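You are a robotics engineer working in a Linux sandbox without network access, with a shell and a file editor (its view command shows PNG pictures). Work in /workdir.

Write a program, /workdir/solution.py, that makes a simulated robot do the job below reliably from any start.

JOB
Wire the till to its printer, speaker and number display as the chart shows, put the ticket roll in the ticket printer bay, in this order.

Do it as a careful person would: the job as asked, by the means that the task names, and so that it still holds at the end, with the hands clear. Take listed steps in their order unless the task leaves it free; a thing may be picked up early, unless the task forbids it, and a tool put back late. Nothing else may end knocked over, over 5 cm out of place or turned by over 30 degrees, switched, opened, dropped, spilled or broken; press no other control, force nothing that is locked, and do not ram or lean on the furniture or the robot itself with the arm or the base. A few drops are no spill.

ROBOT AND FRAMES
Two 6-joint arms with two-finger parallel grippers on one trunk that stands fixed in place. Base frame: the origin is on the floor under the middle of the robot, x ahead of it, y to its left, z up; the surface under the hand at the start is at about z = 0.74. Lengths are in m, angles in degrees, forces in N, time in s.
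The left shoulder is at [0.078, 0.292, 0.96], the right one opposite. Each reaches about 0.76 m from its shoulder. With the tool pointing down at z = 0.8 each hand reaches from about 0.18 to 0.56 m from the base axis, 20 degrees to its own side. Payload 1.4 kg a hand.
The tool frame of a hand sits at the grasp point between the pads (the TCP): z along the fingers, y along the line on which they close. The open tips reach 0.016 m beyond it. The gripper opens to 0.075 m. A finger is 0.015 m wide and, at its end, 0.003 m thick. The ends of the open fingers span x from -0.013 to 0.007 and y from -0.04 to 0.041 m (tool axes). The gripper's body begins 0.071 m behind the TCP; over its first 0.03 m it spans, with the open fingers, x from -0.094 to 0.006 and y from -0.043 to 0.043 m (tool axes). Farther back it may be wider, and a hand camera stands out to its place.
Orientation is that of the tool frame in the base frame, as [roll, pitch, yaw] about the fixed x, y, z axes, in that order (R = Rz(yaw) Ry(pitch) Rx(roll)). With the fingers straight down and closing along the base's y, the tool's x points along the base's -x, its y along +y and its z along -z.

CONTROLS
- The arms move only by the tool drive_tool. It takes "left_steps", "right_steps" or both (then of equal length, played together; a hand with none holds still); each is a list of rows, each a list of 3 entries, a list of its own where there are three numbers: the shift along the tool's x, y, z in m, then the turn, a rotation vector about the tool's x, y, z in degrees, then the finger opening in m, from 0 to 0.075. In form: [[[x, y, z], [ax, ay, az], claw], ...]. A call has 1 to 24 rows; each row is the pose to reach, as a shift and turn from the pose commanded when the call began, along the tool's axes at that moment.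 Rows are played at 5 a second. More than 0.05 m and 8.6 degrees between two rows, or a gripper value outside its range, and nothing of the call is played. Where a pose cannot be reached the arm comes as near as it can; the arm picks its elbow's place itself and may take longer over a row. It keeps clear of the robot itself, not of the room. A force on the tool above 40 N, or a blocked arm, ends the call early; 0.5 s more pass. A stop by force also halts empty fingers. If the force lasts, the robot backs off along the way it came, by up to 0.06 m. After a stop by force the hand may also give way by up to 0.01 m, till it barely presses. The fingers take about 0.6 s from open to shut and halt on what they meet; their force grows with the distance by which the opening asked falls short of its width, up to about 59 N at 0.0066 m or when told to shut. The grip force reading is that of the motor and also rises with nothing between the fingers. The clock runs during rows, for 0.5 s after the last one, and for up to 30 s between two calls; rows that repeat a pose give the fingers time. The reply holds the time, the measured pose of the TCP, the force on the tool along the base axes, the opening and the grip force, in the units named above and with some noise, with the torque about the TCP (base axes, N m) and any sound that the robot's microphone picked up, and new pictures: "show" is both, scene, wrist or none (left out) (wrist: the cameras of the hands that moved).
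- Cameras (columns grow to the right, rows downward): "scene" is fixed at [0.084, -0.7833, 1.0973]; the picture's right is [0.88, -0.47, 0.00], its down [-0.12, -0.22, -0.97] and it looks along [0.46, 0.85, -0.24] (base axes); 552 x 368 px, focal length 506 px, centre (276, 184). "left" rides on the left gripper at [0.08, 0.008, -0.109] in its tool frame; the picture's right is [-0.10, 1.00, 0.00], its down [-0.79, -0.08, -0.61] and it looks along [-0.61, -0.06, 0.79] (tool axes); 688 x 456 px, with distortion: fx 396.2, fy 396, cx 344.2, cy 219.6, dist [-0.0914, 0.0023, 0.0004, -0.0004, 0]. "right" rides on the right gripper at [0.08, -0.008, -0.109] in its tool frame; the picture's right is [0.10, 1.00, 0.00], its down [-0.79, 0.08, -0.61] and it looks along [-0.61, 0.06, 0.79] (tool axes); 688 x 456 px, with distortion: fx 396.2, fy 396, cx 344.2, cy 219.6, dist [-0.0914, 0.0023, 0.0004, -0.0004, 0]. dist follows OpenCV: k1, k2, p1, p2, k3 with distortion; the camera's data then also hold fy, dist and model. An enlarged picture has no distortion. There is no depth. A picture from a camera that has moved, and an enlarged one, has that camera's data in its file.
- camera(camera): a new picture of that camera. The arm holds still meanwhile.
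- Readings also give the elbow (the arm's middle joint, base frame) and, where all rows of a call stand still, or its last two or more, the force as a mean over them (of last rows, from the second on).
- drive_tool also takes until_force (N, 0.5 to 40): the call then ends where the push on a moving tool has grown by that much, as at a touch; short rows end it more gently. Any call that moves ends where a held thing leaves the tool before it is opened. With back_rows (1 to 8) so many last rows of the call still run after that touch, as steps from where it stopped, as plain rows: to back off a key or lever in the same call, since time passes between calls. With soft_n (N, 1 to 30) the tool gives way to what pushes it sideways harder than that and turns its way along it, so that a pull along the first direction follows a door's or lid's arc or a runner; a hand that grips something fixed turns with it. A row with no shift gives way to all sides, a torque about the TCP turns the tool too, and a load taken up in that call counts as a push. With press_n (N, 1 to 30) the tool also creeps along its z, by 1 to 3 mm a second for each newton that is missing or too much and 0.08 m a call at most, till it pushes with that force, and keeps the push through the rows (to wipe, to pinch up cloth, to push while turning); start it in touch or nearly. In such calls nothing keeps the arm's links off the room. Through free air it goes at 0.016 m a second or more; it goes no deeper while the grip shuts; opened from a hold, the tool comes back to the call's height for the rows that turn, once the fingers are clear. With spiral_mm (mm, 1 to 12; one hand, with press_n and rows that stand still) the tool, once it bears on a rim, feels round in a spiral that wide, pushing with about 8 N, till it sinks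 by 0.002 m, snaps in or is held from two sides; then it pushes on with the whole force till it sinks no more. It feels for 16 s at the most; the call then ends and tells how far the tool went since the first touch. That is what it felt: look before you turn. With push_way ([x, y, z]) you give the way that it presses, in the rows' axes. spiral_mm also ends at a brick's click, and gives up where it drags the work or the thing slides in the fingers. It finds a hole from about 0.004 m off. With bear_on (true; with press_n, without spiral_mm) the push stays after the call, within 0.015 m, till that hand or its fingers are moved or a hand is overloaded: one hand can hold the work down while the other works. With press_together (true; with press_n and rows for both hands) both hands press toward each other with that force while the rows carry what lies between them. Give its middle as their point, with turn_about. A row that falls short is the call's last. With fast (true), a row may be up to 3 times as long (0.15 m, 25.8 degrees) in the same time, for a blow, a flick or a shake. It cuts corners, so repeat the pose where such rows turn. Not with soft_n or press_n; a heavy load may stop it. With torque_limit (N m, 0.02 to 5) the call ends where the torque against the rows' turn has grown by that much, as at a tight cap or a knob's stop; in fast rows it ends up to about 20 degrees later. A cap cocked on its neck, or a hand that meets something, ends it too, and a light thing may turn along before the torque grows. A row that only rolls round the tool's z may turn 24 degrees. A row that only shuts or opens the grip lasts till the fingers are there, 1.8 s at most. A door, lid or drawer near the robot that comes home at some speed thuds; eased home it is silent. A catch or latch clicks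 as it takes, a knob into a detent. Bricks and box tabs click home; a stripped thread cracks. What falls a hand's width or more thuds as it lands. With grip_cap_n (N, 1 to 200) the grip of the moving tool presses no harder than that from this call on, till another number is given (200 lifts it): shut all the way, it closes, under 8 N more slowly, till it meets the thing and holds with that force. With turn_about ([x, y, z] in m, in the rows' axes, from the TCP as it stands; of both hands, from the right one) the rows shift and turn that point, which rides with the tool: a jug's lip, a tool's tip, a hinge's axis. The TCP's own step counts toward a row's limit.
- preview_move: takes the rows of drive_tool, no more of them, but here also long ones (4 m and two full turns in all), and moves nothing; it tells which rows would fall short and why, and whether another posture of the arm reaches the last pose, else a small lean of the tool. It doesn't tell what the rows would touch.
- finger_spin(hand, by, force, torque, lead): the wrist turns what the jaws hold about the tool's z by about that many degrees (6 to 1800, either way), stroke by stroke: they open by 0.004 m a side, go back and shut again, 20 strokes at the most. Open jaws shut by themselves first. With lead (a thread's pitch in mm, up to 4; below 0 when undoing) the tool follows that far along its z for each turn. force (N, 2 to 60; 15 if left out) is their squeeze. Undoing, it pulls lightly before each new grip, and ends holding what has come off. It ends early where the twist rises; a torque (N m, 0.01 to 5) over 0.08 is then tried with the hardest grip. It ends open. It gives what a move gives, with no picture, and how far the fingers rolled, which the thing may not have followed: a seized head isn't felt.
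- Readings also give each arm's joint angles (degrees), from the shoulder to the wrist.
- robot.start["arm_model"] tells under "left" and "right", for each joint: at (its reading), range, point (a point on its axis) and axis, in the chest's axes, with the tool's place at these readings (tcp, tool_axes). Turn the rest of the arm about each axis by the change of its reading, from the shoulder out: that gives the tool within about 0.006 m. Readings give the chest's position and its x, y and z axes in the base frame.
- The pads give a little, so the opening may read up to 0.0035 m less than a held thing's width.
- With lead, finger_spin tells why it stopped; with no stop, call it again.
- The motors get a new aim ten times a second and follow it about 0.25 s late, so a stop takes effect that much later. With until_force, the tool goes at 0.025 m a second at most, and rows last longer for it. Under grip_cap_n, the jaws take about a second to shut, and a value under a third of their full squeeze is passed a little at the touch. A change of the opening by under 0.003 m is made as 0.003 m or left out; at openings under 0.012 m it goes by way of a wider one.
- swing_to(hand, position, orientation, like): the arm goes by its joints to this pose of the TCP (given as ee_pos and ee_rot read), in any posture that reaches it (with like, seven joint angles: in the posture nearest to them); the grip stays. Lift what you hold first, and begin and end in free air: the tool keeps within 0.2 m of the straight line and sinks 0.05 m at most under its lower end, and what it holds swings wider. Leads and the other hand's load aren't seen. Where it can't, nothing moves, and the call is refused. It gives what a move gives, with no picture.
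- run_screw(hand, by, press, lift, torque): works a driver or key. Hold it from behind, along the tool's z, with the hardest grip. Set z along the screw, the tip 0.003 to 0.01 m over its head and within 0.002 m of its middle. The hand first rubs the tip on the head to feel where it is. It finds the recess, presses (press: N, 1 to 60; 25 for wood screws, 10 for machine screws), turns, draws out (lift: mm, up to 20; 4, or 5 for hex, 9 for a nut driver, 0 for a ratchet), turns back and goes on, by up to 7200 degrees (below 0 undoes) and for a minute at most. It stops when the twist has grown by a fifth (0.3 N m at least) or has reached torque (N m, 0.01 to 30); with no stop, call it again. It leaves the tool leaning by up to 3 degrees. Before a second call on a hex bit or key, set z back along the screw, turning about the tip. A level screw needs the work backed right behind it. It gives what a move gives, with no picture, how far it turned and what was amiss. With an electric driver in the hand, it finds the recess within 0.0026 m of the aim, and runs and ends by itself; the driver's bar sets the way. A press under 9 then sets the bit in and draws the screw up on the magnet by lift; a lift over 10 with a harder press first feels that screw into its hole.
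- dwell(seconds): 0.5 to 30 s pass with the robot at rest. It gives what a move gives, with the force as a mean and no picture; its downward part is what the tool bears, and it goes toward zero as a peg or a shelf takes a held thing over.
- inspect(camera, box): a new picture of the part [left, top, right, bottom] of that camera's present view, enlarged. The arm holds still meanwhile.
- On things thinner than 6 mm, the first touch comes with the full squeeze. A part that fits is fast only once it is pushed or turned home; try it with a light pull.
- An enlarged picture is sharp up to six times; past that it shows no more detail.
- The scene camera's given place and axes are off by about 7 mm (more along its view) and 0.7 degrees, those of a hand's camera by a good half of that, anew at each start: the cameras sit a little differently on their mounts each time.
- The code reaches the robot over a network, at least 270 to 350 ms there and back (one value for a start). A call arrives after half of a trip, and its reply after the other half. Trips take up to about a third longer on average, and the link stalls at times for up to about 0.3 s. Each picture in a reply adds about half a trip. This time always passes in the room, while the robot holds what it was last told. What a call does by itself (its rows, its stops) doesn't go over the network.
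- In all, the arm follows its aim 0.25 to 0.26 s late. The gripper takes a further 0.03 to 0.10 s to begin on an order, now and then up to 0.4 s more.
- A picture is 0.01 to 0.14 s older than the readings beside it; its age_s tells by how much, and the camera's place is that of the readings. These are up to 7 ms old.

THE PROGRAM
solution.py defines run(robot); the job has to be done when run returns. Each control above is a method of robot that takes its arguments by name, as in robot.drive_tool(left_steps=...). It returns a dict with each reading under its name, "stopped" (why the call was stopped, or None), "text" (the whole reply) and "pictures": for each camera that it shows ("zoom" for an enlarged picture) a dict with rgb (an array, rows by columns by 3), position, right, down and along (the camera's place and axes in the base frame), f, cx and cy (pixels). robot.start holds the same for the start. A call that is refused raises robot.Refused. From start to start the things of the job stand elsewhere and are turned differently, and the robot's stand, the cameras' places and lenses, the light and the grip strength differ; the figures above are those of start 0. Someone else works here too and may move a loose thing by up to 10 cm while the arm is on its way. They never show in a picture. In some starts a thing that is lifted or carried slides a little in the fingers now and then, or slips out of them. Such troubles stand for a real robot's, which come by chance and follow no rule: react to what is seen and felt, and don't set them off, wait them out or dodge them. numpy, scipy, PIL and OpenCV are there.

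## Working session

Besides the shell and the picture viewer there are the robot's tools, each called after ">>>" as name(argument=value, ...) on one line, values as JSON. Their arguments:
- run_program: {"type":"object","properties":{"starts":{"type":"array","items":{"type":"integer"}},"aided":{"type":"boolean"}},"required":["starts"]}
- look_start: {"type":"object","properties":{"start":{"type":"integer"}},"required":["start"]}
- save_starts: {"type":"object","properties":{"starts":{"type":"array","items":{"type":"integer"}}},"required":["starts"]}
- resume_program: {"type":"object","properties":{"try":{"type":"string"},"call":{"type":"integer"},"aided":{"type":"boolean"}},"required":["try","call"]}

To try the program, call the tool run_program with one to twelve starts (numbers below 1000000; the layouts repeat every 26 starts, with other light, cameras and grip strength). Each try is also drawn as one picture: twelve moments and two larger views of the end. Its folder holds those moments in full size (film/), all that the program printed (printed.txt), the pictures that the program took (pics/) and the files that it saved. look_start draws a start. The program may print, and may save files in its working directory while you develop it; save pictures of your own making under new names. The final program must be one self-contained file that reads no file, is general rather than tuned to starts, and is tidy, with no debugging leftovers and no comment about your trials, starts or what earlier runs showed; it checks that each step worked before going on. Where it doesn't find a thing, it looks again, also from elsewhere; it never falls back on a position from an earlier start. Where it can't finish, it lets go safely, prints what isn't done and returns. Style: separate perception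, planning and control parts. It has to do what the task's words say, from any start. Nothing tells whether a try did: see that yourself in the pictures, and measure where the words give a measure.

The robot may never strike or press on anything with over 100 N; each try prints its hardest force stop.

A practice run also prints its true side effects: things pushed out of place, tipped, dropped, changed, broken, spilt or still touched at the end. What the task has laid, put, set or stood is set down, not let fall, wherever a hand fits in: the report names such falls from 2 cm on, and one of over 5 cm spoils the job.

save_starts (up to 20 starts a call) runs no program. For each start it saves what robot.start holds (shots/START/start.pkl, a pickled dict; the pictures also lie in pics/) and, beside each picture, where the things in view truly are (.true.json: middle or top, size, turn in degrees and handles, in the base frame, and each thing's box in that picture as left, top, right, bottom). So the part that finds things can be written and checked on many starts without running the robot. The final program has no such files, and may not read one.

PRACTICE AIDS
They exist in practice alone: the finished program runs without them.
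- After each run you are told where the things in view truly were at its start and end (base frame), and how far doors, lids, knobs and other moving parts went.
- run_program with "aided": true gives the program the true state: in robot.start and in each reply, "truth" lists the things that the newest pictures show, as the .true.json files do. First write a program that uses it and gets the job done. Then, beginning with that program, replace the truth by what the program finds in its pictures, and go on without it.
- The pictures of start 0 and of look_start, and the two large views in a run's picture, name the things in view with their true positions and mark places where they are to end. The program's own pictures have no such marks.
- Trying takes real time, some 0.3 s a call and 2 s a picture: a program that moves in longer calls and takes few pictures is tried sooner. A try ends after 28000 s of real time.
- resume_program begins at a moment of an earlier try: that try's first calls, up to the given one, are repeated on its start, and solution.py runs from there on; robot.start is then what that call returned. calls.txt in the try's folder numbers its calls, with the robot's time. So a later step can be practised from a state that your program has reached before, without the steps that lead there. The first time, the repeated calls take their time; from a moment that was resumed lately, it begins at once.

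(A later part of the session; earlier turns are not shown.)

```bash
cd /workdir; cat src/84_plugging.py src/86_loading.py
```

```text
# How far the arm's links bend, unseen by its readings, for each newton of a push.
GIVE = 0.3 * MM


class Plugging:
    """One hand's work on the plug for one port."""

    def __init__(self, arm, port):
        self.arm, self.port, self.lead = arm, port, port.lead
        self.planner, self.bearings = arm.planner, arm.bearings
        self.held, self.snapped = None, False

    @property
    def socket(self):
        return self.bearings.socket(self.port)

    def holding(self):
        return self.arm.opening == 0 and -4 * MM < self.arm.reading("width") - self.lead.width < 1.5 * MM

    def look_over(self, plug):
        """The plug's pose as seen from close by, where it lies or has been moved to."""
        middle = carry(plug, self.lead.middle)
        for distance, headings in ((0.2, [heading_of(plug)]), (0.28, [])):
            picture = self.arm.look_at(middle, distance, headings)
            plugs = survey(picture, self.lead, self.planner) if picture else []
            plugs = [p for p in plugs if np.linalg.norm(p[:3, 3] - plug[:3, 3]) < 0.06]
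            if plugs:
                return min(plugs, key=lambda p: np.linalg.norm(p[:3, 3] - plug[:3, 3]))
        raise Trouble(f"the {self.lead.colour} plug is not where it was")

    def gets_to(self, pose):
        return self.planner.can_grasp(pose) and self.arm.way_to(shifted(pose, HOVER * UP), then=[pose]) is not None

    def plugging_grips(self):
        """The grips with which the hand can bring the plug right home."""
        def brings_home(grip):
            return self.arm.way_to(self.socket @ frame(None, (-0.035, 0, 0)) @ grip, then=[self.socket @ grip])

        self.arm.set_fingers(PLUG_OPENING)
        grips = list(itertools.islice(filter(brings_home, map(plug_grip, self.planner.plugging_tilts(self.port))), 3))
        if not grips:
            raise Hopeless(f"the {self.arm.hand} hand cannot reach the socket of the {self.port.device}")
        return grips

    def close_in(self, plug, grip):
        """Brings the fingers round the plug by sight, and gives its pose."""
        arm = self.arm
        arm.go(shifted(plug @ grip, HOVER * UP))
        plug = plug_near(arm.look(), self.lead, plug)
        if plug is None:
            raise Trouble(f"the {self.lead.colour} plug is not below the fingers")
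        arm.follow([shifted(plug @ grip, 0.012 * UP)], 0.02)
        closer = plug_near(arm.look(), self.lead, plug)
        plug = plug if closer is None else closer
        arm.follow([plug @ grip], 0.005)
        if arm.reading("force")[2] > 8:
            arm.follow([shifted(arm.pose, 1.5 * MM * UP)])
        elif np.linalg.norm(gap(arm.pose, plug @ grip)[:3]) > 2.2 * MM:
            arm.follow([plug @ grip])
        return plug

    def grasp(self, plug):
        self.held = inverse(self.arm.pose) @ plug
        self.arm.set_fingers(0.0)
        self.arm.cargo = carry(self.held, box_corners(self.lead.box))

    def pick(self, plug, grip):
        """Grips the plug and lifts it."""
        self.grasp(self.close_in(plug, grip))
        self.held[1, 3] = 0
        if not self.holding():
            raise Trouble(f"the fingers did not close on the {self.lead.colour} plug alone")
        self.arm.follow([shifted(self.arm.pose, HOVER * UP)], 0.015)

    def release(self):
        self.arm.set_fingers(self.lead.width + 0.014)
        self.held, self.arm.cargo = None, np.zeros((0, 3))

    def lay_down(self, hover=HOVER):
        """Lays the held plug down before its port and gives its pose."""
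        for spot in self.planner.staging_spots(self.port):
            pose = spot @ inverse(self.held)
            if self.gets_to(pose):
                self.arm.go(shifted(pose, hover * UP), 0.025)
                lowest = carry(pose, np.vstack([self.arm.cargo, finger_end(1, self.lead.width)]))[:, 2].min()
                self.arm.follow([shifted(pose, UP * (TABLE_Z + 1 * MM - lowest))], 0.015)
                self.release()
                self.arm.follow([shifted(self.arm.pose, HOVER * UP)], 0.02)
                return spot
        raise Trouble(f"there is no place to lay the {self.lead.colour} plug")

    def tug(self, plug, grip):
        """Draws the plug along the table by its lead to before its port, and gives that place."""
        self.arm.go(shifted(plug @ grip, HOVER * UP))
        self.arm.follow([plug @ grip], 0.008)
        self.grasp(plug)
        self.arm.follow([shifted(self.arm.pose, 0.015 * UP)], 0.008)
        return self.lay_down(0.015)

    def relay(self, plug):
        """Moves a plug that lies badly to a better place, and gives that place."""
        spots = self.planner.staging_spots(self.port)

        def serves(grip):
            return self.gets_to(plug @ grip) and any(self.planner.can_grasp(spot @ grip) for spot in spots)

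        for grip in filter(serves, from_both_ends(plug_grip, self.lead.middle)):
            self.pick(plug, grip)
            return self.lay_down()
        course = lead_course(self.planner.bench.clutter[self.lead], plug, self.lead)
        grips = (inverse(plug) @ place @ grip for place in course for grip in from_both_ends(lead_grip))
        for grip in filter(serves, grips):
            return self.tug(plug, grip)
        raise Hopeless(f"the {self.arm.hand} hand cannot take the {self.lead.colour} plug")

    def hand_at(self, depth, aside=(0, 0)):
        """The hand's pose with the plug's point so deep in the socket."""
        return self.socket @ frame(None, (depth - self.lead.tip, *aside)) @ inverse(self.held)

    def offset(self):
        """Where the plug's point is in the socket's frame."""
        return carry(inverse(self.socket) @ self.arm.pose @ self.held, self.lead.point)

    def sight(self, wide):
        """Looks at the plug in the fingers and at the socket's label behind it."""
        arm, width = self.arm, self.arm.reading("width")
        if not self.holding():
            raise Trouble(f"the {self.lead.colour} plug has left the fingers")
        if wide:
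            self.bearings.glimpse(arm.look(), self.port, width, 7)
        picture = arm.look_closely(carry(arm.pose @ self.held, (0, 0, 0.01)))
        self.bearings.glimpse(picture, self.port, width, 3)
        held = held_plug(picture, self.lead, arm.pose, self.held, width)
        if held is None:
            raise Trouble(f"the {self.lead.colour} plug has slid in the fingers")
        self.held = held
        if self.planner.hand_room(self.hand_at(self.lead.tip), width) < 4 * MM:
            raise Trouble(f"the {self.lead.colour} plug is held too short to go home")

    def line_up(self, aside):
        for _ in range(3):
            self.arm.follow([self.hand_at(-4 * MM, aside)], 0.01)
            self.sight(wide=False)
            if np.linalg.norm(self.offset()[1:] - aside) < 1.2 * MM:
                return

    def push(self, depth, force, asides=((0, 0),)):
        """Pushes along the socket, aiming at this depth. Tells whether the plug has snapped in."""
        poses = [self.hand_at(depth, aside) for aside in asides]
        self.arm.press(poses, carry(self.held, self.lead.point), force * self.socket[:3, 0])
        self.snapped = (self.snapped or self.arm.heard("snap")) and not self.arm.heard("pop")
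        return self.snapped

    def enter(self, aside):
        """Slides the plug's tip into the socket, feeling round if it meets the rim. Tells whether it went in."""
        turns = np.linspace(0, 1, 19)
        spiral = np.c_[np.cos(6 * np.pi * turns), np.sin(6 * np.pi * turns)] * (1 + 3 * turns[:, None]) * MM
        self.push(0.0, 0, [aside])
        for asides in ([aside], [*(aside + spiral), aside]):
            if self.push(4 * MM, 4, asides) or self.push(10 * MM, 9, [aside]):
                return True
            if self.offset()[0] - 9 * GIVE > 5.3 * MM:
                return True
        return False

    def push_home(self, most):
        """Pushes harder and harder till the plug snaps in. Tells whether it then stands a light pull."""
        home = self.lead.tip + 1 * MM
        snapped = any(self.push(home, force) for force in range(12, most + 1, 3))
        holds = snapped and self.push(home, -3) and self.offset()[0] > self.lead.tip - 4 * MM
        for force in (9, 0):
            self.push(home, force)
        return holds

    def leave_plug(self):
        self.release()
        self.planner.bench.filled.add(self.port)
        self.arm.follow([shifted(self.arm.pose, 0.03 * UP - 0.02 * self.socket[:3, 0])], 0.02)

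    def insert(self):
        self.arm.go(self.hand_at(-0.02), 0.025)
        self.sight(wide=True)
        for attempt, aside in enumerate(np.array([(0, 0), (0, 0), (0, -1.5), (1.5, 0), (-1.5, 0), (0, 1.5)]) * MM):
            self.line_up(aside)
            if (self.enter(aside) or attempt > 1) and self.push_home(21 if attempt < 3 else 24):
                return self.leave_plug()
            self.push(-8 * MM, 0)
            self.sight(wide=True)
        raise Trouble(f"the {self.lead.colour} plug does not go home")

    def plug_in(self, plug):
        self.arm.study(self.port)
        grips = self.plugging_grips()
        for _ in range(4):
            plug = self.look_over(plug)
            self.arm.set_fingers(PLUG_OPENING)
            grip = next((grip for grip in grips if self.gets_to(plug @ grip)), None)
            if grip is not None:
                self.pick(plug, grip)
                return self.insert()
            plug = self.relay(plug)
        raise Trouble(f"the {self.lead.colour} plug cannot be brought to lie well")

    def examine(self):
        """How far the plug is seen to stand out of its socket; a view that shows it home settles it."""
        seen = []
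        for swing in np.array([0, 30, -30]) * DEG:
            picture = self.arm.look_at(carry(self.socket, self.lead.middle), 0.21, [heading_of(self.socket) + swing])
            out = stands_out(picture, self.lead, self.socket) if picture else None
            if out is not None and out < 3 * MM:
                return 0.0
            seen += [] if out is None else [out]
        return min(seen) if len(seen) > 1 else 0.0

    def push_again(self, out):
        """Takes a plug that stands so far out of its socket and pushes it home."""
        self.planner.bench.filled.discard(self.port)
        self.arm.study(self.port)
        grip, plug = self.plugging_grips()[0], self.socket @ frame(None, (-out, 0, 0))
        self.arm.go(shifted(plug @ grip, 0.03 * UP - 0.02 * self.socket[:3, 0]))
        self.arm.follow([plug @ grip], 0.008)
        self.grasp(plug)
        self.push_home(21)
        self.leave_plug()

    def confirm(self):
        """Looks whether the plug is right home, and sees to it if it stands out."""
        for _ in range(3):
            out = self.examine()
            if out == 0:
                return
            if out == np.inf:
                break
            self.push_again(out)
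        self.planner.bench.filled.discard(self.port)
        raise Trouble(f"the {self.lead.colour} plug is not home in the {self.port.device}")

    def let_go(self):
        """After trouble: lays down what is held, opens the fingers and lifts the hand."""
        arm = self.arm
        if self.held is not None and arm.reading("width") > 6 * MM and arm.pose[2, 3] > TABLE_Z + 0.03:
            if np.linalg.norm(self.offset()) < 0.025:
                self.push(-0.015, 0)
            self.lay_down()
        else:
            self.release()
            arm.follow([shifted(arm.pose, HOVER * UP)], 0.02)


class Loading:
    """One hand's work on the ticket roll."""

    def __init__(self, arm):
        self.arm, self.planner, self.bearings = arm, arm.planner, arm.bearings
        self.held = None

    def holding(self):
        span = ROLL_WIDTH if abs(self.held[1, 1]) > 0.7 else 2 * ROLL_RADIUS
        return self.arm.opening == 0 and -5 * MM < self.arm.reading("width") - span < 2 * MM

    def see(self, picture, roll, spread):
        return roll_near(picture, self.bearings, self.arm.reading("width"), [roll], spread)

    def free_grip(self, roll, grips):
        """The first of the grips that the hand has a way to, or None."""
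        return next((g for g in grips if self.arm.way_to(nudged(roll @ g, BACK_OFF), then=[roll @ g])), None)

    def pick(self, roll, grip):
        """Closes in on the roll by sight, grips it and lifts it."""
        arm = self.arm
        arm.go(nudged(roll @ grip, BACK_OFF))
        for look, share in enumerate((0.4, 0.0, 0.0)):
            seen = self.see(arm.look(), roll, ROLL_SPREAD if on_its_rim(roll) else FALLEN_SPREAD)
            if seen is not None:
                roll = levelled(seen) if on_its_rim(roll) else frame(roll[:3, :3], seen[:3, 3])
            elif look == 0:
                raise Trouble("the roll is not before the fingers")
            if np.linalg.norm(gap(arm.pose, roll @ grip)[:3]) < 2.5 * MM:
                break
            arm.follow([nudged(roll @ grip, share * BACK_OFF)], 0.02)
        self.held = inverse(grip)
        self.held[::2, 3] = carry(inverse(arm.pose), roll[:3, 3])[::2]
        arm.set_fingers(0.0)
        if not self.holding():
            raise Trouble("the fingers did not close on the roll")
        self.planner.bench.roll, arm.cargo = None, carry(self.held, ROLL_RIMS)
        arm.follow([shifted(arm.pose, 0.025 * UP)], 0.01)

    def release(self):
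        self.arm.set_fingers(OPEN)
        self.held, self.arm.cargo = None, np.zeros((0, 3))
        self.arm.follow([shifted(nudged(self.arm.pose, 0.6 * BACK_OFF), 0.015 * UP)], 0.015)

    def spots_for(self, grip):
        """Poses in which the hand can stand the roll with this grip, and then take it by its sides."""
        return (spot for spot in self.planner.roll_spots()
                if self.planner.can_take_roll(spot @ grip) and self.planner.roll_grips(spot, side_grip))

    def stand_aside(self):
        """Stands the held roll on the table."""
        arm = self.arm
        for spot in self.spots_for(inverse(self.held)):
            pose = spot @ inverse(self.held)
            if arm.way_to(shifted(pose, HOVER * UP), then=[pose]):
                arm.go(shifted(pose, HOVER * UP), 0.025)
                arm.follow([shifted(pose, -2 * MM * UP)], 0.008)
                self.release()
                self.planner.bench.roll = spot
                return
        raise Trouble("there is no place to stand the roll")

    def restand(self, roll):
        """Stands a roll whose sides the hand cannot take in a better place."""
        spins = np.arange(0, 360, 30) * DEG if abs(roll[2, 1]) > 0.9 else [0]
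        for pose in (nudged(roll, (0, 0, 0, 0, spin, 0)) for spin in spins):
            grips = self.planner.roll_grips(pose, girth_grip)
            grip = self.free_grip(pose, (grip for grip in grips if next(self.spots_for(grip), None) is not None))
            if grip is not None:
                self.pick(pose, grip)
                return self.stand_aside()
        raise Trouble(f"the {self.arm.hand} hand cannot take the roll")

    def sight(self):
        """Looks at the roll in the fingers, and at what shows of the printer's labels past it."""
        arm = self.arm
        picture = arm.look()
        if not self.holding():
            raise Trouble("the roll has left the fingers")
        self.bearings.read_bay(picture)
        roll = self.see(picture, arm.pose @ frame(None, self.held[:3, 3]), HELD_ROLL_SPREAD)
        if roll is not None:
            self.held[::2, 3] = carry(inverse(arm.pose), roll[:3, 3])[::2]

    def hand_at(self, tilt, place):
        """The hand's pose with the roll at this place in the frame of its seat."""
        return self.bearings.seat() @ frame(tool_axes(0, tilt), place) @ frame(None, -self.held[:3, 3])

    def place(self):
        """Where the roll is in the frame of its seat."""
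        return carry(inverse(self.bearings.seat()) @ self.arm.pose, self.held[:3, 3])

    def before_bay(self, tilt):
        """The hand's pose, level with the roll over the bay, from which the printer's label shows below the roll."""
        over, printer = self.hand_at(tilt, (0, 0, OVER_BAY)), self.bearings.device("printer")
        ahead, _, height = carry(inverse(printer) @ over, CAMERA_AT)
        return shifted(over, -printer[:3, 0] * (ahead + (height - LABEL_V * MM) * np.tan(tilt + 15 * DEG)))

    def line_up(self, tilt, side):
        for _ in range(3):
            self.arm.follow([self.hand_at(tilt, (0, side, OVER_BAY))], 0.02)
            self.sight()
            if np.linalg.norm(self.place()[:2] - (0, side)) < 1.5 * MM:
                return

    def lower(self):
        """Takes the roll to the bay and sets it down there, trying to either side if it meets a wall."""
        arm, inside = self.arm, BAY_DEPTH - 0.012
        tilt = next((t for t in self.planner.loading_tilts() if arm.way_to(
            self.before_bay(t), then=[self.hand_at(t, (0, 0, height)) for height in (OVER_BAY, 0)])), None)
        if tilt is None:
            raise Trouble(f"the {arm.hand} hand cannot reach the bay")
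        arm.go(self.before_bay(tilt), 0.025)
        self.sight()
        for side in np.array([0, 0, 3.5, -3.5, 7, -7]) * MM:
            self.line_up(tilt, side)
            arm.follow([self.hand_at(tilt, (0, side, inside))], 0.006)
            if self.place()[2] < inside + 4.5 * MM:
                arm.follow([self.hand_at(tilt, (0, side, -2 * MM))], 0.005)
                if self.place()[2] < 5 * MM:
                    self.planner.bench.roll = self.bearings.seat()
                    return self.release()
        raise Trouble("the roll does not go down into the bay")

    def load(self, roll):
        """Puts the roll in the bay, or else where it can be taken better."""
        self.arm.set_fingers(OPEN)
        grip = self.free_grip(roll, self.planner.roll_grips(roll, side_grip))
        if grip is None:
            return self.restand(roll)
        self.pick(roll, grip)
        self.lower()

    def let_go(self):
        """After trouble: stands the roll on the table if it is still held, and lifts the hand."""
        if self.held is not None and self.holding():
            self.arm.follow([shifted(self.arm.pose, UP * max(OVER_BAY - self.place()[2], 0))], 0.015)
            self.stand_aside()
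        else:
            self.release()
```

```bash
cd /workdir; cat src/90_job.py dev/logger.py dev/x7.py dev/build.sh dev/dbg.sh dev/mv.sh dev/mkres.sh dev/stats.py
```

```text
# ======================================================================================
# The job
# ======================================================================================

def survey(picture, lead, planner):
    """The lead's loose plugs in a picture. Also notes where all the leads lie."""
    planner.bench.clutter = {each: lead_points(picture, each) for each in LEADS}
    plugged = [picture.pixels(carry(planner.bearings.socket(port), lead.middle))
               for port in planner.bench.filled if port.lead == lead]
    return [plug for plug in lying_plugs(picture, lead, planner.bearings)
            if all(np.linalg.norm(picture.pixels(carry(plug, lead.middle)) - pixel) > 12 for pixel in plugged)]


def if_possible(action):
    """Does something that the job can go on without."""
    try:
        action()
    except Trouble as trouble:
        print(f"Going on, though {trouble}.")


class Job:
    def __init__(self, robot):
        row, _ = find_row([Picture(data) for data in robot.start["pictures"].values()])
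        self.bench, self.setbacks = Bench(), Counter()
        self.arms = [Arm(robot, hand, row, self.bench) for hand in HANDS]

    def use(self, arm):
        """Readies an arm for work: it learns what the other has seen, and the other makes room."""
        for other in self.arms:
            if other is not arm:
                arm.bearings.learn_from(other.bearings)
                if_possible(other.park)
        return arm

    def arm_for(self, port):
        """The arm to plug into a port: the one that faces it best, till it has failed there a few times."""
        def demerit(arm):
            socket = arm.bearings.socket(port)
            skew = abs(wrapped(heading_of(socket) - arm.planner.azimuth(socket[:3, 3])))
            return not any(arm.planner.plugging_tilts(port)), self.setbacks[arm, port] // 3, skew

        return min(self.arms, key=demerit)

    def find_plugs(self, ports):
        """As many loose plugs of a lead as it has open ports, or those that can be found."""
        lead, plugs = ports[0].lead, []
        places = ((0.14, 0), (0.24, 0), (0.06, 0), (0.14, 0.15), (0.14, -0.15), (0.32, 0.1), (0.32, -0.1))
        for (back, side), port in itertools.product(places, ports):
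            arm = self.use(self.arm_for(port))
            picture = arm.look_at(carry(arm.bearings.socket(port), (-back, side, -SOCKET_V * MM)), 0.33)
            for plug in survey(picture, lead, arm.planner) if picture else []:
                plugs = [p for p in plugs if np.linalg.norm(p[:3, 3] - plug[:3, 3]) > 0.04] + [plug]
            if len(plugs) >= len(ports):
                break
        if not plugs:
            raise Hopeless(f"no loose {lead.colour} plug is to be seen")
        return plugs

    def pair_up(self, ports, plugs):
        """The port to fill next and its plug, such that the lead's ends move apart and do not cross."""
        def distance(port, plug):
            return np.linalg.norm(self.arms[0].bearings.socket(port)[:3, 3] - plug[:3, 3])

        if min(len(ports), len(plugs)) < 2:
            return min(itertools.product(ports, plugs), key=lambda pair: distance(*pair))
        plugs = min(itertools.permutations(plugs, 2), key=lambda two: np.hypot(*map(distance, ports, two)))
        first = int(distance(ports[1], plugs[0]) > distance(ports[0], plugs[1]))
        return ports[first], plugs[first]

    def wire(self, lead):
        """Plugs in both ends of a lead, and looks at them. Tells whether both are home."""
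        ends = Port("till", lead), Port(lead.device, lead)
        unconfirmed = list(ends)
        while unconfirmed and all(sum(self.setbacks[arm, end] for arm in self.arms) < 12 for end in ends):
            empty = [end for end in ends if end not in self.bench.filled]
            port, work = (empty or unconfirmed)[0], None
            try:
                port, plug = self.pair_up(empty, self.find_plugs(empty)) if empty else (port, None)
                work = Plugging(self.use(self.arm_for(port)), port)
                if empty:
                    work.plug_in(plug)
                    print(f"Plugged {port}.")
                    unconfirmed = list(ends)
                else:
                    work.confirm()
                    unconfirmed.remove(port)
            except Trouble as trouble:
                print(f"Trying again, as {trouble}.")
                self.setbacks[self.arm_for(port), port] += 3 if isinstance(trouble, Hopeless) else 1
                if work:
                    if_possible(work.let_go)
        return not unconfirmed

    def roll_arm(self):
        return min(self.arms, key=lambda arm: (not any(arm.planner.loading_tilts()), arm.hand != "left"))

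    def find_roll(self):
        """Looks for the roll, first where it was last known to be, and notes its pose."""
        arm = self.use(self.roll_arm())
        last = [] if self.bench.holder is None else [arm.pose if self.bench.roll is None else self.bench.roll]
        views = [((*pose[:2, 3], min(pose[2, 3], TABLE_Z + 0.08)), 0.25) for pose in last]
        views += [(carry(arm.bearings.device("printer"), (-back, side, ROLL_RADIUS)), 0.34)
                  for side in (0.14, -0.1, 0.3, -0.35) for back in (0.08, -0.02, 0.18)]
        for target, distance in views:
            picture = arm.look_at(np.array(target), distance)
            for finder in (roll_on_table, roll_on_printer) if picture else ():
                roll = finder(picture, arm.bearings)
                if roll is not None:
                    self.bench.clutter = {lead: lead_points(picture, lead) for lead in LEADS}
                    self.bench.roll, self.bench.holder = roll, self.bench.holder if last else roll
                    return roll
        raise Hopeless("the roll is not to be seen")

    def load_roll(self):
        """Puts the roll in the bay, and looks at it. Tells whether it stands there."""
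        setbacks = 0
        while setbacks < 12:
            work = Loading(self.roll_arm())
            try:
                if "printer" not in self.use(work.arm).bearings.studied:
                    work.arm.study(Port("printer", LEADS[0]))
                roll = self.find_roll()
                if is_seated(roll, work.bearings):
                    return True
                setbacks += 1
                work.load(roll)
            except Trouble as trouble:
                print(f"Trying again, as {trouble}.")
                setbacks += 3 if isinstance(trouble, Hopeless) else 1
                if_possible(work.let_go)
        return False


def run(robot):
    """Does the steps in their order, then goes through them once more to see that each still holds."""
    job = Job(robot)
    steps = [(f"wiring the till to the {lead.device}", partial(job.wire, lead)) for lead in LEADS]
    steps.append(("putting the roll in the bay", job.load_roll))
    if_possible(job.find_roll)
    undone = [name for name, _ in itertools.dropwhile(lambda step: step[1](), steps)]
    undone = undone or [name for name, step in steps if not step()]
    for arm in job.arms:
        if_possible(arm.park)
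    print(f"Not done: {', '.join(undone)}." if undone else "The job is done.")

import pickle,os,time,traceback
np.set_printoptions(suppress=True,linewidth=200,precision=1)
U=np.array([MM]*3+[DEG]*3)
_dbg=open('debug.txt','w');_R=[None];_print=print
def dbg(*a):
    _print(f'[{len(_R[0].log)-1 if _R[0] else 0}]',*a,file=_dbg,flush=True)
def print(*a):
    _print(f'[{len(_R[0].log)-1}]',*a);dbg('>>>',*a)
class Logged:
    def __init__(s,robot):
        s.robot=robot;s.start=robot.start;s.Refused=robot.Refused;s.log=[robot.start];_R[0]=s;s.truth=robot.start.get('truth')
    def __getattr__(s,name):
        f=getattr(s.robot,name)
        def call(**kw):
            t0=time.time();r=f(**kw);q=dict(r);q['call']=(name,kw);q['wall']=time.time()-t0
            q['pictures']={c:dict(d,rgb=cv2.imencode('.jpg',d['rgb'],[1,97,cv2.IMWRITE_JPEG_SAMPLING_FACTOR,cv2.IMWRITE_JPEG_SAMPLING_FACTOR_444])[1]) for c,d in (r.get('pictures') or {}).items()}
            s.log.append(q)
            if r.get('pictures'): s.truth=r.get('truth')
            t=[l for l in r['text'].split('\n') if l.startswith('heard')]
            if t or r.get('stopped'): dbg('   !',t,r.get('stopped'))
            return r
        return call
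    def save(s): pickle.dump(s.log,open('log.pkl','wb'))
def bgr(P): return np.ascontiguousarray(P.rgb[...,::-1].astype(np.uint8))
def dots(im,px,col=(0,255,255),r=1):
    for p in px:
        if np.abs(p).max()<5000: cv2.circle(im,(int(round(p[0]*16)),int(round(p[1]*16))),int(r*16),col,-1,cv2.LINE_AA,4)
def draw_plug(im,P,lead,pose,col=(0,255,255),r=1):
    pts,_=plug_outline(lead,carry(inverse(pose),P.pose[:3,3]))
    dots(im,P.pixels(carry(pose,pts)),col,r)
    dots(im,P.pixels(carry(pose,[[lead.tip,0,0]])),(255,0,255),2*r)
_last=[None,None]
def snap(P,lead=None,poses=(),pts=None,r=1):
    if _last[0] is not P: _last[:]=[P,bgr(P)];P.no=len(_R[0].log)-1
    im=_last[1]
    dots(im,[m[2] for m in getattr(P,'marks',[])],(0,255,0),1.5)
    for pose in poses: draw_plug(im,P,lead,pose,r=r)
    if pts is not None: dots(im,P.pixels(pts),r=r)
    cv2.imwrite(f'v{P.no:04d}.jpg',im,[1,88])
def hook(owner,name):
    def deco(g):
        d=globals() if owner is None else None
        f=d[name] if d else getattr(owner,name)
        def w(*a,**k): return g(f,*a,**k)
        if d: d[name]=w
        else: setattr(owner,name,w)
    return deco
def xyh(p): return '(%.0f,%.0f,%.1f,h%.0f)'%(*p[:3,3]*1000,heading_of(p)/DEG)
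def true_plug(lead,near):
    T=[t for t in (_R[0].truth or []) if t['name']==lead.colour+' plug']
    if not T: return ''
    t=min(T,key=lambda t:np.linalg.norm(t['centre']-near));return f"true {t['centre']} {t['yaw']} {t['tilt']}"
@hook(Arm,'take_in')
def _(f,s,data):
    t=time.process_time();P=f(s,data);snap(P)
    dbg(f'  pic {s.hand[0]}',{d:sum(m[0]==d for m in P.marks) for d in DEVICES if any(m[0]==d for m in P.marks)},'%.1fs'%(time.process_time()-t));return P
@hook(None,'lying_plugs')
def _(f,P,lead,B):
    r=f(P,lead,B);snap(P,lead,r,r=0.6);dbg('  lying',lead.colour,[xyh(p) for p in r]);return r
@hook(None,'fit_plug')
def _(f,P,lead,pose,spread,*a,**k):
    r=f(P,lead,pose,spread,*a,**k)
    P.share=r[1];P.best=max(getattr(P,'best',0),r[1]);return r
@hook(None,'plug_near')
def _(f,P,lead,pose):
    r=f(P,lead,pose);snap(P,lead,[pose if r is None else r])
    dbg('  near',None if r is None else (xyh(r),gap(pose,r)/U),'%.2f'%P.best,true_plug(lead,pose[:3,3]));return r
@hook(Plugging,'close_in')
def _(f,s,plug,grip):
    r=f(s,plug,grip);dbg(' closed in',gap(r@grip,s.arm.pose)/U,'f',s.arm.reading('force'));return r
@hook(None,'held_plug')
def _(f,P,lead,tool,held,w):
    P.args=(lead.colour,P.pose,tool,held,w);_R[0].log[-1]['held_args']=P.args
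    r=f(P,lead,tool,held,w);snap(P,lead,[tool@(held if r is None else r)])
    dbg('  held',None if r is None else gap(held,r)/U,'%.2f'%P.share);return r
@hook(Bearings,'glimpse')
def _(f,s,P,*a):
    r=f(s,P,*a);snap(P)
    if not r: dbg('  glimpse failed')
    return r
@hook(Plugging,'sight')
def _(f,s,wide):
    f(s,wide);dbg(' SIGHT',gap(s.socket,s.arm.pose@s.held@frame(None,s.lead.point))/U,true_plug(s.lead,s.arm.pose[:3,3]))
@hook(Plugging,'push')
def _(f,s,depth,force,asides=((0,0),),**k):
    try: return f(s,depth,force,asides,**k)
    finally: dbg(' PUSH %.0f %.0fN'%(depth/MM,force),np.array(asides[-1])/MM,len(asides),'->',gap(s.socket,s.arm.pose@s.held@frame(None,s.lead.point))/U,'f',np.array(s.arm.reply.get(s.arm.hand+'_mean force',s.arm.reading('force'))))
@hook(Plugging,'pick')
def _(f,s,plug,grip):
    dbg('PICK',s.arm.hand,s.port,xyh(plug),'tilt %.0f'%(np.arcsin(grip[0,2])/DEG))
    try: f(s,plug,grip)
    finally:
        if s.held is not None: dbg(' picked w',s.arm.reading('width'),gap(inverse(grip),s.held)/U)
@hook(Plugging,'relay')
def _(f,s,plug):
    dbg('RELAY');r=f(s,plug);dbg(' laid',xyh(r));return r
@hook(Plugging,'tug')
def _(f,s,plug,grip):
    dbg('TUG',xyh(plug),'at',xyh(plug@grip),'tilt %.0f'%(np.arccos(-grip[2,2])/DEG));return f(s,plug,grip)
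@hook(Plugging,'grasp')
def _(f,s,plug):
    f(s,plug);dbg(' grasp w',s.arm.reading('width'),'f',s.arm.reading('force'))
@hook(None,'stands_out')
def _(f,P,lead,socket):
    r=f(P,lead,socket);q,sh=max(P.fits[-3:],key=lambda t:t[1]);snap(P,lead,[q],r=.6)
    dbg('  SEATED',lead.colour,'%.2f'%sh,gap(socket,q)[:3]/MM,r if r in (None,np.inf) else '');return r
@hook(Plugging,'push_again')
def _(f,s,out):
    dbg('RESEAT',s.port,out);return f(s,out)
@hook(Arm,'study')
def _(f,s,port):
    dbg('STUDY',s.hand,port);f(s,port);B=s.bearings
    dbg(' device',xyh(B.device(port.device)),'off',B.state[B.part['offset']]/DEG,'mount',B.state[B.part['mount']]/U)
def true_roll():
    return [(t['centre'],t['yaw'],t['tilt']) for t in (_R[0].truth or []) if t['name']=='ticket roll']
def lean(r): return 'lean %.0f'%(np.arcsin(np.clip(r[2,1],-1,1))/DEG)
for _n in ('roll_on_table','roll_on_printer'):
  @hook(None,_n)
  def _(f,P,B,_n=_n):
    P.fits=[];r=f(P,B)
    if r is not None: snap(P,pts=carry(r,roll_outline(P,r)[0]))
    dbg(' ',_n,None if r is None else (xyh(r),lean(r),gap(B.seat(),r)[:3]/MM),np.array([t[1]*100 for t in P.fits]).round(),true_roll());return r
@hook(None,'fit_outline')
def _(f,P,*a,**k):
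    r=f(P,*a,**k);P.fits=getattr(P,'fits',[])+[r];return r
@hook(Loading,'see')
def _(f,s,P,pose,*a,**k):
    r=f(s,P,pose,*a,**k);q,sh=max(P.fits[-2:],key=lambda t:t[1]);snap(P,pts=carry(q,roll_outline(P,q)[0]))
    dbg('  roll near',xyh(q),gap(pose,q)/U,np.array([t[1]*100 for t in P.fits[-2:]]),true_roll());return r
@hook(Bearings,'read_bay')
def _(f,s,P):
    a=inverse(s.tool())@s.seat();r=f(s,P);snap(P);dbg('  bay',r,gap(a,inverse(s.tool())@s.seat())/U);return r
@hook(Loading,'pick')
def _(f,s,roll,grip):
    dbg('ROLL PICK',xyh(roll),lean(roll),'girth' if abs(grip[1,1])<.7 else 'side','tilt %.0f'%(np.arccos(-grip[2,2])/DEG));return f(s,roll,grip)
@hook(Loading,'place')
def _(f,s):
    r=f(s);dbg('  roll at',r/MM,'held',s.held[:3,3]/MM,'w',s.arm.reading('width'),'f',s.arm.reading('force'),'tilt %.0f'%(np.arccos(-s.arm.pose[2,2])/DEG));return r
@hook(None,'run')
def _(f,robot):
    robot=Logged(robot);t=time.time()
    try: f(robot)
    except Exception: dbg(traceback.format_exc());raise
    finally: robot.save();print('real time %.0f cpu %.0f'%(time.time()-t,time.process_time()))
# roll scenarios: put the roll somewhere awkward, then let load_roll deal with it
def run(robot):
    robot=Logged(robot)
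    try:
        job=Job(robot);roll=job.find_roll();arm=job.roll_arm();arm.study(Port('printer',LEADS[0]));roll=job.find_roll()
        w=Loading(arm);P=arm.planner
        mode=int(round(abs(robot.start['left_ee_pos'][0]+robot.start['left_ee_pos'][1])*1e4))%4
        mode=MODES.get(round(robot.start['truth'][[t['name'] for t in robot.start['truth']].index('ticket roll')]['yaw']),mode)
        print('mode',mode)
        grip=w.free_grip(roll,P.roll_grips(roll,side_grip));w.pick(roll,grip)
        if mode==0:   # topple it on the table
            for spot in P.roll_spots():
                pose=shifted(spot,0.03*UP)@frame(turn([55*DEG,0,0]))@side_grip(10*DEG)
                if P.can_take_roll(pose) and arm.way_to(pose): break
            arm.go(pose,0.025)
        else:
            tilt=next(P.loading_tilts())
            off={1:(0,0.016,OVER_BAY),2:(0.004,0.001,OVER_BAY),3:(0,0.004,OVER_BAY)}[mode]
            pose=w.hand_at(tilt,off)
            if mode==3:
                c=carry(pose,w.held[:3,3]);pose=frame(None,c)@frame(turn(UP*35*DEG))@frame(None,-c)@pose
            arm.go(pose,0.025)
        arm.set_fingers(OPEN);w.let_go()
        print('dropped');print(job.load_roll());job.arms[0].park()
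    except Exception: dbg(traceback.format_exc());raise
    finally: robot.save()
MODES={15:0,132:1,-68:0,-103:2,52:3,85:1,102:0,158:3}
#!/bin/bash
# usage: build.sh [tail.py]
cd /workdir; cat src/*.py $@ > solution.py; python -m py_compile solution.py && wc -l solution.py
#!/bin/bash
# dbg.sh run from to
awk -v a=$2 -v b=$3 -F'[][]' '$2>=a && $2<=b' /workdir/runs/$1/debug.txt | grep -v "  pic " | cut -c1-${4:-170}
#!/bin/bash
# mv.sh run cols scale n1 n2 ...
r=$1;c=$2;s=$3;shift 3; python /workdir/dev/montage.py /workdir/dev/m0.png $c $s $(printf "/workdir/runs/$r/v%04d.jpg " $@)
#!/bin/bash
# mkres.sh run call : builds solution.py that resumes the job from that call of the run (filled ports read from printed.txt)
cd /workdir
python - "$1" "$2" <<'P'
import sys,re,pickle,base64,zlib,cv2,numpy as np
run,call=sys.argv[1],int(sys.argv[2])
log=pickle.load(open(f'runs/{run}/log.pkl','rb'))
S=log[0];S={k:v for k,v in S.items() if k!='truth'}
S['pictures']={c:dict(d,rgb=cv2.imencode('.jpg',d['rgb'],[1,95])[1].tobytes()) for c,d in S['pictures'].items()}
def plain(o):
    if isinstance(o,dict): return {k:plain(v) for k,v in o.items()}
    if isinstance(o,np.ndarray): return o.tolist()
    return o
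done=[(m[2],m[3]) for m in re.finditer(r'\[(\d+)\] Plugged the (\w+) lead into the (\w+)',open(f'runs/{run}/printed.txt').read()) if int(m[1])<=call]
open('dev/xres.py','w').write(f'''
import base64,zlib
_S=pickle.loads(zlib.decompress(base64.b64decode({base64.b64encode(zlib.compress(pickle.dumps(plain(S))))!r})))
for d in _S['pictures'].values(): d['rgb']=cv2.imdecode(np.frombuffer(d['rgb'],np.uint8),1)
@hook(Job,'__init__')
def _(f,s,robot):
    now=robot.start;robot.start=_S;f(s,robot);robot.log[0]=_S
    r=robot.dwell(seconds=0.5)
    for a in s.arms:
        a.note(r);a.aim=a.bearings.read;a.moves_since_stop=0;a.opening=a.reading('width')
    s.bench.filled|={{Port(d,l) for c,d in {done!r} for l in LEADS if l.colour==c}}
''')
print(done)
P
dev/build.sh dev/logger.py dev/xres.py $3
import re,sys,glob,numpy as np
np.set_printoptions(suppress=True,precision=1,linewidth=200)
F=[];SN=[]
for pat in sys.argv[1:]:
  for f in sorted(glob.glob(f'/workdir/runs/{pat}*/debug.txt')):
    run=f.split('/')[-2];first=False;lines=open(f).read().split('\n');out=[]
    for i,l in enumerate(lines):
        if ' picked w' in l: first=True
        m=re.match(r'\[(\d+)\]   held \[(.*?)\] (\S+)',l)
        if m:
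            v=np.array(m[2].split(),float)
            if first: F.append(v)
            if np.abs(v[:3]).max()>(4.5 if first else 2.5) or np.abs(v[3:]).max()>3.5: out.append(f"{m[1]}{'F' if first else ''}{v}")
            first=False
        if 'snap' in l: SN.append(int(re.search(r'(\d+)N',lines[i+1])[1]) if 'PUSH' in lines[i+1] else -1)
        if '!' in l and 'snap' not in l: out.append(l.strip()[:110])
        if 'Trying' in l or 'Going on' in l or 'TUG' in l or 'held None' in l or 'near None' in l or 'Not done' in l or 'RESEAT' in l: out.append(l.strip()[:90])
        if re.search(r'PUSH.* 20 ->',l): out.append(l.split()[0]+'spiral')
    print(run,' | '.join(out))
F=np.array(F);print('first sight',F.mean(0),F.std(0));print('snap',np.unique(SN,return_counts=True))
```

```bash
cd /workdir; ls runs | tail -20; for s in 1 3 7; do echo == $s; dev/dbg.sh 023_start$s 0 200 200; done
```

```text
019_start25
019_start5
020_start1
021_start1
022_start0
022_start10
022_start2
022_start27
022_start3
022_start4
022_start6
022_start7
022_start8
022_start9
023_start1
023_start2
023_start3
023_start4
023_start5
023_start7
== 1
[5]   roll_on_table ('(486,439,768.6,h105)', 'lean 0', array([-45.6, 216.6, -80.4])) [87. 87. 87. 40.] [([0.495, 0.435, 0.773], 15.0, 2)]
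[5] STUDY left the blue lead into the printer
[11]  device (542,204,740.0,h-0) off [ 0.  -0.7  0.3 -1.4 -1.5 -0.1] mount [-2.1  0.9  2.9  0.4  0.  -0.3]
[14]   roll_on_table ('(501,430,775.4,h105)', 'lean 0', array([-91.9, 226.1, -73.6])) [96. 96. 36. 31.] [([0.495, 0.435, 0.773], 15.0, 2)]
[14] >>> mode 0
[15] ROLL PICK (501,430,775.4,h105) lean 0 side tilt 20
[18]   roll near (501,431,776.6,h105) [ 0.2  0.1  1.2 -0.1  0.  -0. ] [96.1 96.1] [([0.495, 0.435, 0.773], 15.0, 2)]
[20]   roll near (501,432,775.9,h105) [ 1.9 -0.2 -0.7 -0.3 -0.   0. ] [88.2 89.2] [([0.495, 0.435, 0.773], 15.0, 2)]
[22]   roll near (501,432,775.9,h105) [-0.2  0.1  0.1 -0.   0.   0.2] [80.8 81.7] [([0.495, 0.435, 0.773], 15.0, 2)]
[29] >>> dropped
[32]   roll_on_table ('(455,285,770.9,h170)', 'lean 0', array([-137. ,   81. ,  -78.1])) [99. 99. 26.] [([0.45, 0.291, 0.769], -100.0, 32)]
[33] ROLL PICK (455,285,770.9,h170) lean 0 side tilt 20
[36]   roll near (455,287,770.4,h170) [ 0.7 -1.3 -0.5  0.5  0.   0.1] [100. 100.] [([0.45, 0.291, 0.769], -100.0, 32)]
[38]   roll near (455,286,770.2,h169) [-0.4  0.7 -0.2  0.9 -0.  -0.4] [96.1 96.1] [([0.45, 0.291, 0.769], -100.0, 32)]
[40]   roll near (455,285,770.3,h169) [-0.3  1.1  0.1  0.5 -0.  -0.2] [86.5 86.5] [([0.45, 0.291, 0.769], -100.0, 32)]
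[46]   bay False [0. 0. 0. 0. 0. 0.]
[46]   roll near (530,205,884.9,h180) [ 0.9  0.3 -0.9 -0.2  0.  -0.4] [92.2 92. ] [([0.525, 0.21, 0.884], -90.0, 28)]
[48]   bay True [ 0.9 -0.5  0.7 -0.  -0.1 -0. ]
[48]   roll near (594,207,883.5,h-179) [-0.2  0.3  1.2  0.  -0.  -0.2] [100. 100.] [([0.587, 0.211, 0.882], -89.0, 27)]
[48]   roll at [ 0.3  1.3 34.5] held [ 0.4  0.  21.3] w 0.0435 f [-4.5, 1.2, -2.2] tilt 25
[49]   roll at [-1.3  1.1 12.7] held [ 0.4  0.  21.3] w 0.0435 f [0.7, -0.1, 0.2] tilt 25
[50]   roll at [-0.4  0.4  1.3] held [ 0.4  0.  21.3] w 0.0435 f [0.1, -0.5, 5.3] tilt 25
[55]   roll_on_table None [] [([0.584, 0.212, 0.849], -90.0, 23)]
[55]   roll_on_printer None [] [([0.584, 0.212, 0.849], -90.0, 23)]
[58]   roll_on_table None [] [([0.584, 0.212, 0.849], -90.0, 23)]
[58]   roll_on_printer ('(587,207,852.2,h-0)', 'lean 0', array([-6.7,  2.5,  3.2])) [94. 94. 47. 54. 52. 43. 43. 40. 94. 15. 94. 94.] [([0.584, 0.212, 0.849], -90.0, 23)]
[58] >>> True
== 3
[5]   roll_on_table None [] [([0.332, 0.216, 0.773], -68.0, 2)]
[5]   roll_on_printer None [] [([0.332, 0.216, 0.773], -68.0, 2)]
[8]   roll_on_table None [14.  9.] []
[8]   roll_on_printer None [] []
[11]   roll_on_table ('(330,219,769.9,h23)', 'lean 0', array([-219.2,  146.9,  -79.1])) [100. 100.  34.  27.] [([0.332, 0.216, 0.773], -68.0, 2)]
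[11] STUDY left the blue lead into the printer
[17]  device (491,60,740.0,h0) off [-0.  -0.   0.  -0.8  0.3 -0.3] mount [-2.5 -4.5  1.6 -0.   0.   0.2]
[20]   roll_on_table ('(335,218,771.3,h23)', 'lean 0', array([-204.7,  157.8,  -77.7])) [100.  70.  21.  23.] [([0.332, 0.216, 0.773], -68.0, 2)]
[20] >>> mode 0
[21] ROLL PICK (335,218,771.3,h23) lean 0 side tilt 20
[24]   roll near (338,216,773.3,h22) [ 1.6 -3.2  2.   0.  -0.  -0.5] [99. 99.] [([0.332, 0.216, 0.773], -68.0, 2)]
[26]   roll near (337,217,772.0,h22) [-0.1  1.6 -1.3  0.   0.   0.1] [97.1 97.1] [([0.332, 0.216, 0.773], -68.0, 2)]
[28]   roll near (337,217,772.2,h22) [ 0.1  0.1  0.2 -0.1  0.  -0.1] [86.8 87.7] [([0.332, 0.216, 0.773], -68.0, 2)]
[35] >>> dropped
[38]   roll_on_table ('(414,136,770.0,h148)', 'lean 0', array([-127.7,   76.6,  -79. ])) [99. 99. 99.] [([0.408, 0.137, 0.769], -122.0, 32)]
[39] ROLL PICK (414,136,770.0,h148) lean 0 side tilt 20
[42]   roll near (415,136,769.4,h147) [-0.8 -0.4 -0.6 -0.1  0.  -0.2] [100. 100.] [([0.408, 0.137, 0.769], -122.0, 32)]
[44]   roll near (415,135,769.3,h147) [-0.1  0.3 -0.1 -0.2  0.  -0.1] [100. 100.] [([0.408, 0.137, 0.769], -122.0, 32)]
[46]   roll near (415,135,769.4,h147) [ 0.1  0.2  0.1 -0.  -0.  -0. ] [100. 100.] [([0.408, 0.137, 0.769], -122.0, 32)]
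[52]   bay False [0. 0. 0. 0. 0. 0.]
[52]   roll near (476,56,885.8,h180) [ 1.2 -0.1 -0.4 -0.1 -0.   0. ] [90.7 90.7] [([0.47, 0.057, 0.886], -90.0, 28)]
[54]   bay True [ 1.4  1.5 -0.2  0.  -0.   0.1]
[54]   roll near (540,61,885.9,h180) [-0.  -0.1 -0.2 -0.1 -0.  -0. ] [100. 100.] [([0.534, 0.061, 0.884], -90.0, 28)]
[54]   roll at [-2.2  0.9 36.9] held [ 2.6  0.  21.5] w 0.0434 f [-4.6, 2.0, -1.6] tilt 25
[56]   bay True [-0.2 -0.3 -0.3  0.   0.  -0. ]
[56]   roll near (542,59,885.9,h180) [ 0.2  0.1 -0.1 -0.1 -0.  -0. ] [100. 100.] [([0.536, 0.06, 0.884], -90.0, 28)]
[56]   roll at [-0.6 -0.3 36.9] held [ 2.7  0.  21.4] w 0.0434 f [-5.1, 1.3, -2.8] tilt 25
[57]   roll at [-0.9  0.4 10.5] held [ 2.7  0.  21.4] w 0.0434 f [1.0, -1.7, 0.5] tilt 25
[58]   roll at [-0.8  0.3  1. ] held [ 2.7  0.  21.4] w 0.0434 f [5.0, -2.4, 6.2] tilt 25
[63]   roll_on_table None [] [([0.533, 0.06, 0.849], -90.0, 23)]
[63]   roll_on_printer None [] [([0.533, 0.06, 0.849], -90.0, 23)]
[66]   roll_on_table None [] [([0.533, 0.06, 0.849], -90.0, 23)]
[66]   roll_on_printer ('(538,63,850.0,h-0)', 'lean 0', array([-4.1,  3.2,  1. ])) [78. 77. 44. 44. 21. 46. 18. 36. 56. 55. 22. 22.] [([0.533, 0.06, 0.849], -90.0, 23)]
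[66] >>> True
== 7
[5]   roll_on_table ('(493,421,765.3,h15)', 'lean 0', array([-76.1, 257.7, -83.7])) [89. 88. 69.] [([0.501, 0.416, 0.773], 102.0, 2)]
[5] STUDY left the blue lead into the printer
[11]  device (494,162,740.0,h0) off [-0.  -0.1 -0.1 -1.1  0.3 -1.1] mount [-0.3 -0.   7.8  0.3  0.  -0.3]
[14]   roll_on_table ('(506,418,772.5,h12)', 'lean 0', array([-34.7, 256.1, -76.5])) [100.  71. 100.  23.] [([0.501, 0.416, 0.773], 102.0, 2)]
[14] >>> mode 0
[15] ROLL PICK (506,418,772.5,h12) lean 0 side tilt 20
[18]   roll near (507,418,773.7,h12) [ 0.6 -0.4  1.2  0.6 -0.  -0.3] [99. 99.] [([0.501, 0.416, 0.773], 102.0, 2)]
[20]   roll near (507,418,772.7,h12) [ 0.  -0.2 -0.9  0.5  0.  -0.1] [99. 99.] [([0.501, 0.416, 0.773], 102.0, 2)]
[22]   roll near (507,419,773.0,h12) [ 0.4  0.5  0.3  0.8 -0.   0.4] [85.6 86.5] [([0.501, 0.416, 0.773], 102.0, 2)]
[29] >>> dropped
[32]   roll_on_table ('(403,249,768.8,h164)', 'lean 0', array([-139.8,   87.7,  -80.2])) [97. 93. 33.] [([0.396, 0.246, 0.769], 73.0, 19)]
[33] ROLL PICK (403,249,768.8,h164) lean 0 side tilt 20
[36]   roll near (404,246,769.7,h164) [-2.2  3.   0.9 -0.   0.  -0.5] [100. 100.] [([0.396, 0.246, 0.769], 73.0, 19)]
[38]   roll near (404,245,769.6,h163) [-0.3  0.5 -0.1  0.2  0.  -0.4] [100. 100.] [([0.396, 0.246, 0.769], 73.0, 19)]
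[40]   roll near (404,245,769.4,h163) [-0.1  0.2 -0.1  0.2  0.  -0.1] [95.1 95.1] [([0.396, 0.246, 0.769], 73.0, 19)]
[46]   bay False [0. 0. 0. 0. 0. 0.]
[46]   roll near (484,158,884.4,h180) [-0.5 -0.   0.2  0.1 -0.  -0. ] [100. 100.] [([0.475, 0.159, 0.884], 90.0, 14)]
[48]   bay True [ 0.9  1.1 -0.1  0.  -0.   0.1]
[48]   roll near (545,162,885.3,h-180) [-0.   0.3  0.   0.1 -0.  -0. ] [100. 100.] [([0.536, 0.161, 0.884], 90.0, 14)]
[48]   roll at [ 0.   1.  36.3] held [-0.4  0.  22.4] w 0.0436 f [-1.1, -0.3, -0.3] tilt 25
[49]   roll at [-0.9  0.2 12.5] held [-0.4  0.  22.4] w 0.0436 f [-0.2, 0.5, 1.4] tilt 25
[50]   roll at [-1.4  0.4  0.4] held [-0.4  0.  22.4] w 0.0436 f [1.2, 0.0, 5.9] tilt 25
[55]   roll_on_table None [] [([0.532, 0.161, 0.849], 90.0, 8)]
[55]   roll_on_printer None [] [([0.532, 0.161, 0.849], 90.0, 8)]
[58]   roll_on_table None [] [([0.532, 0.161, 0.849], 90.0, 8)]
[58]   roll_on_printer ('(539,163,849.0,h-0)', 'lean 0', array([-6.1,  2.2,  0. ])) [65. 61. 26. 37. 17. 20. 24. 48. 34. 15. 39. 26.] [([0.532, 0.161, 0.849], 90.0, 8)]
[58] >>> True
```

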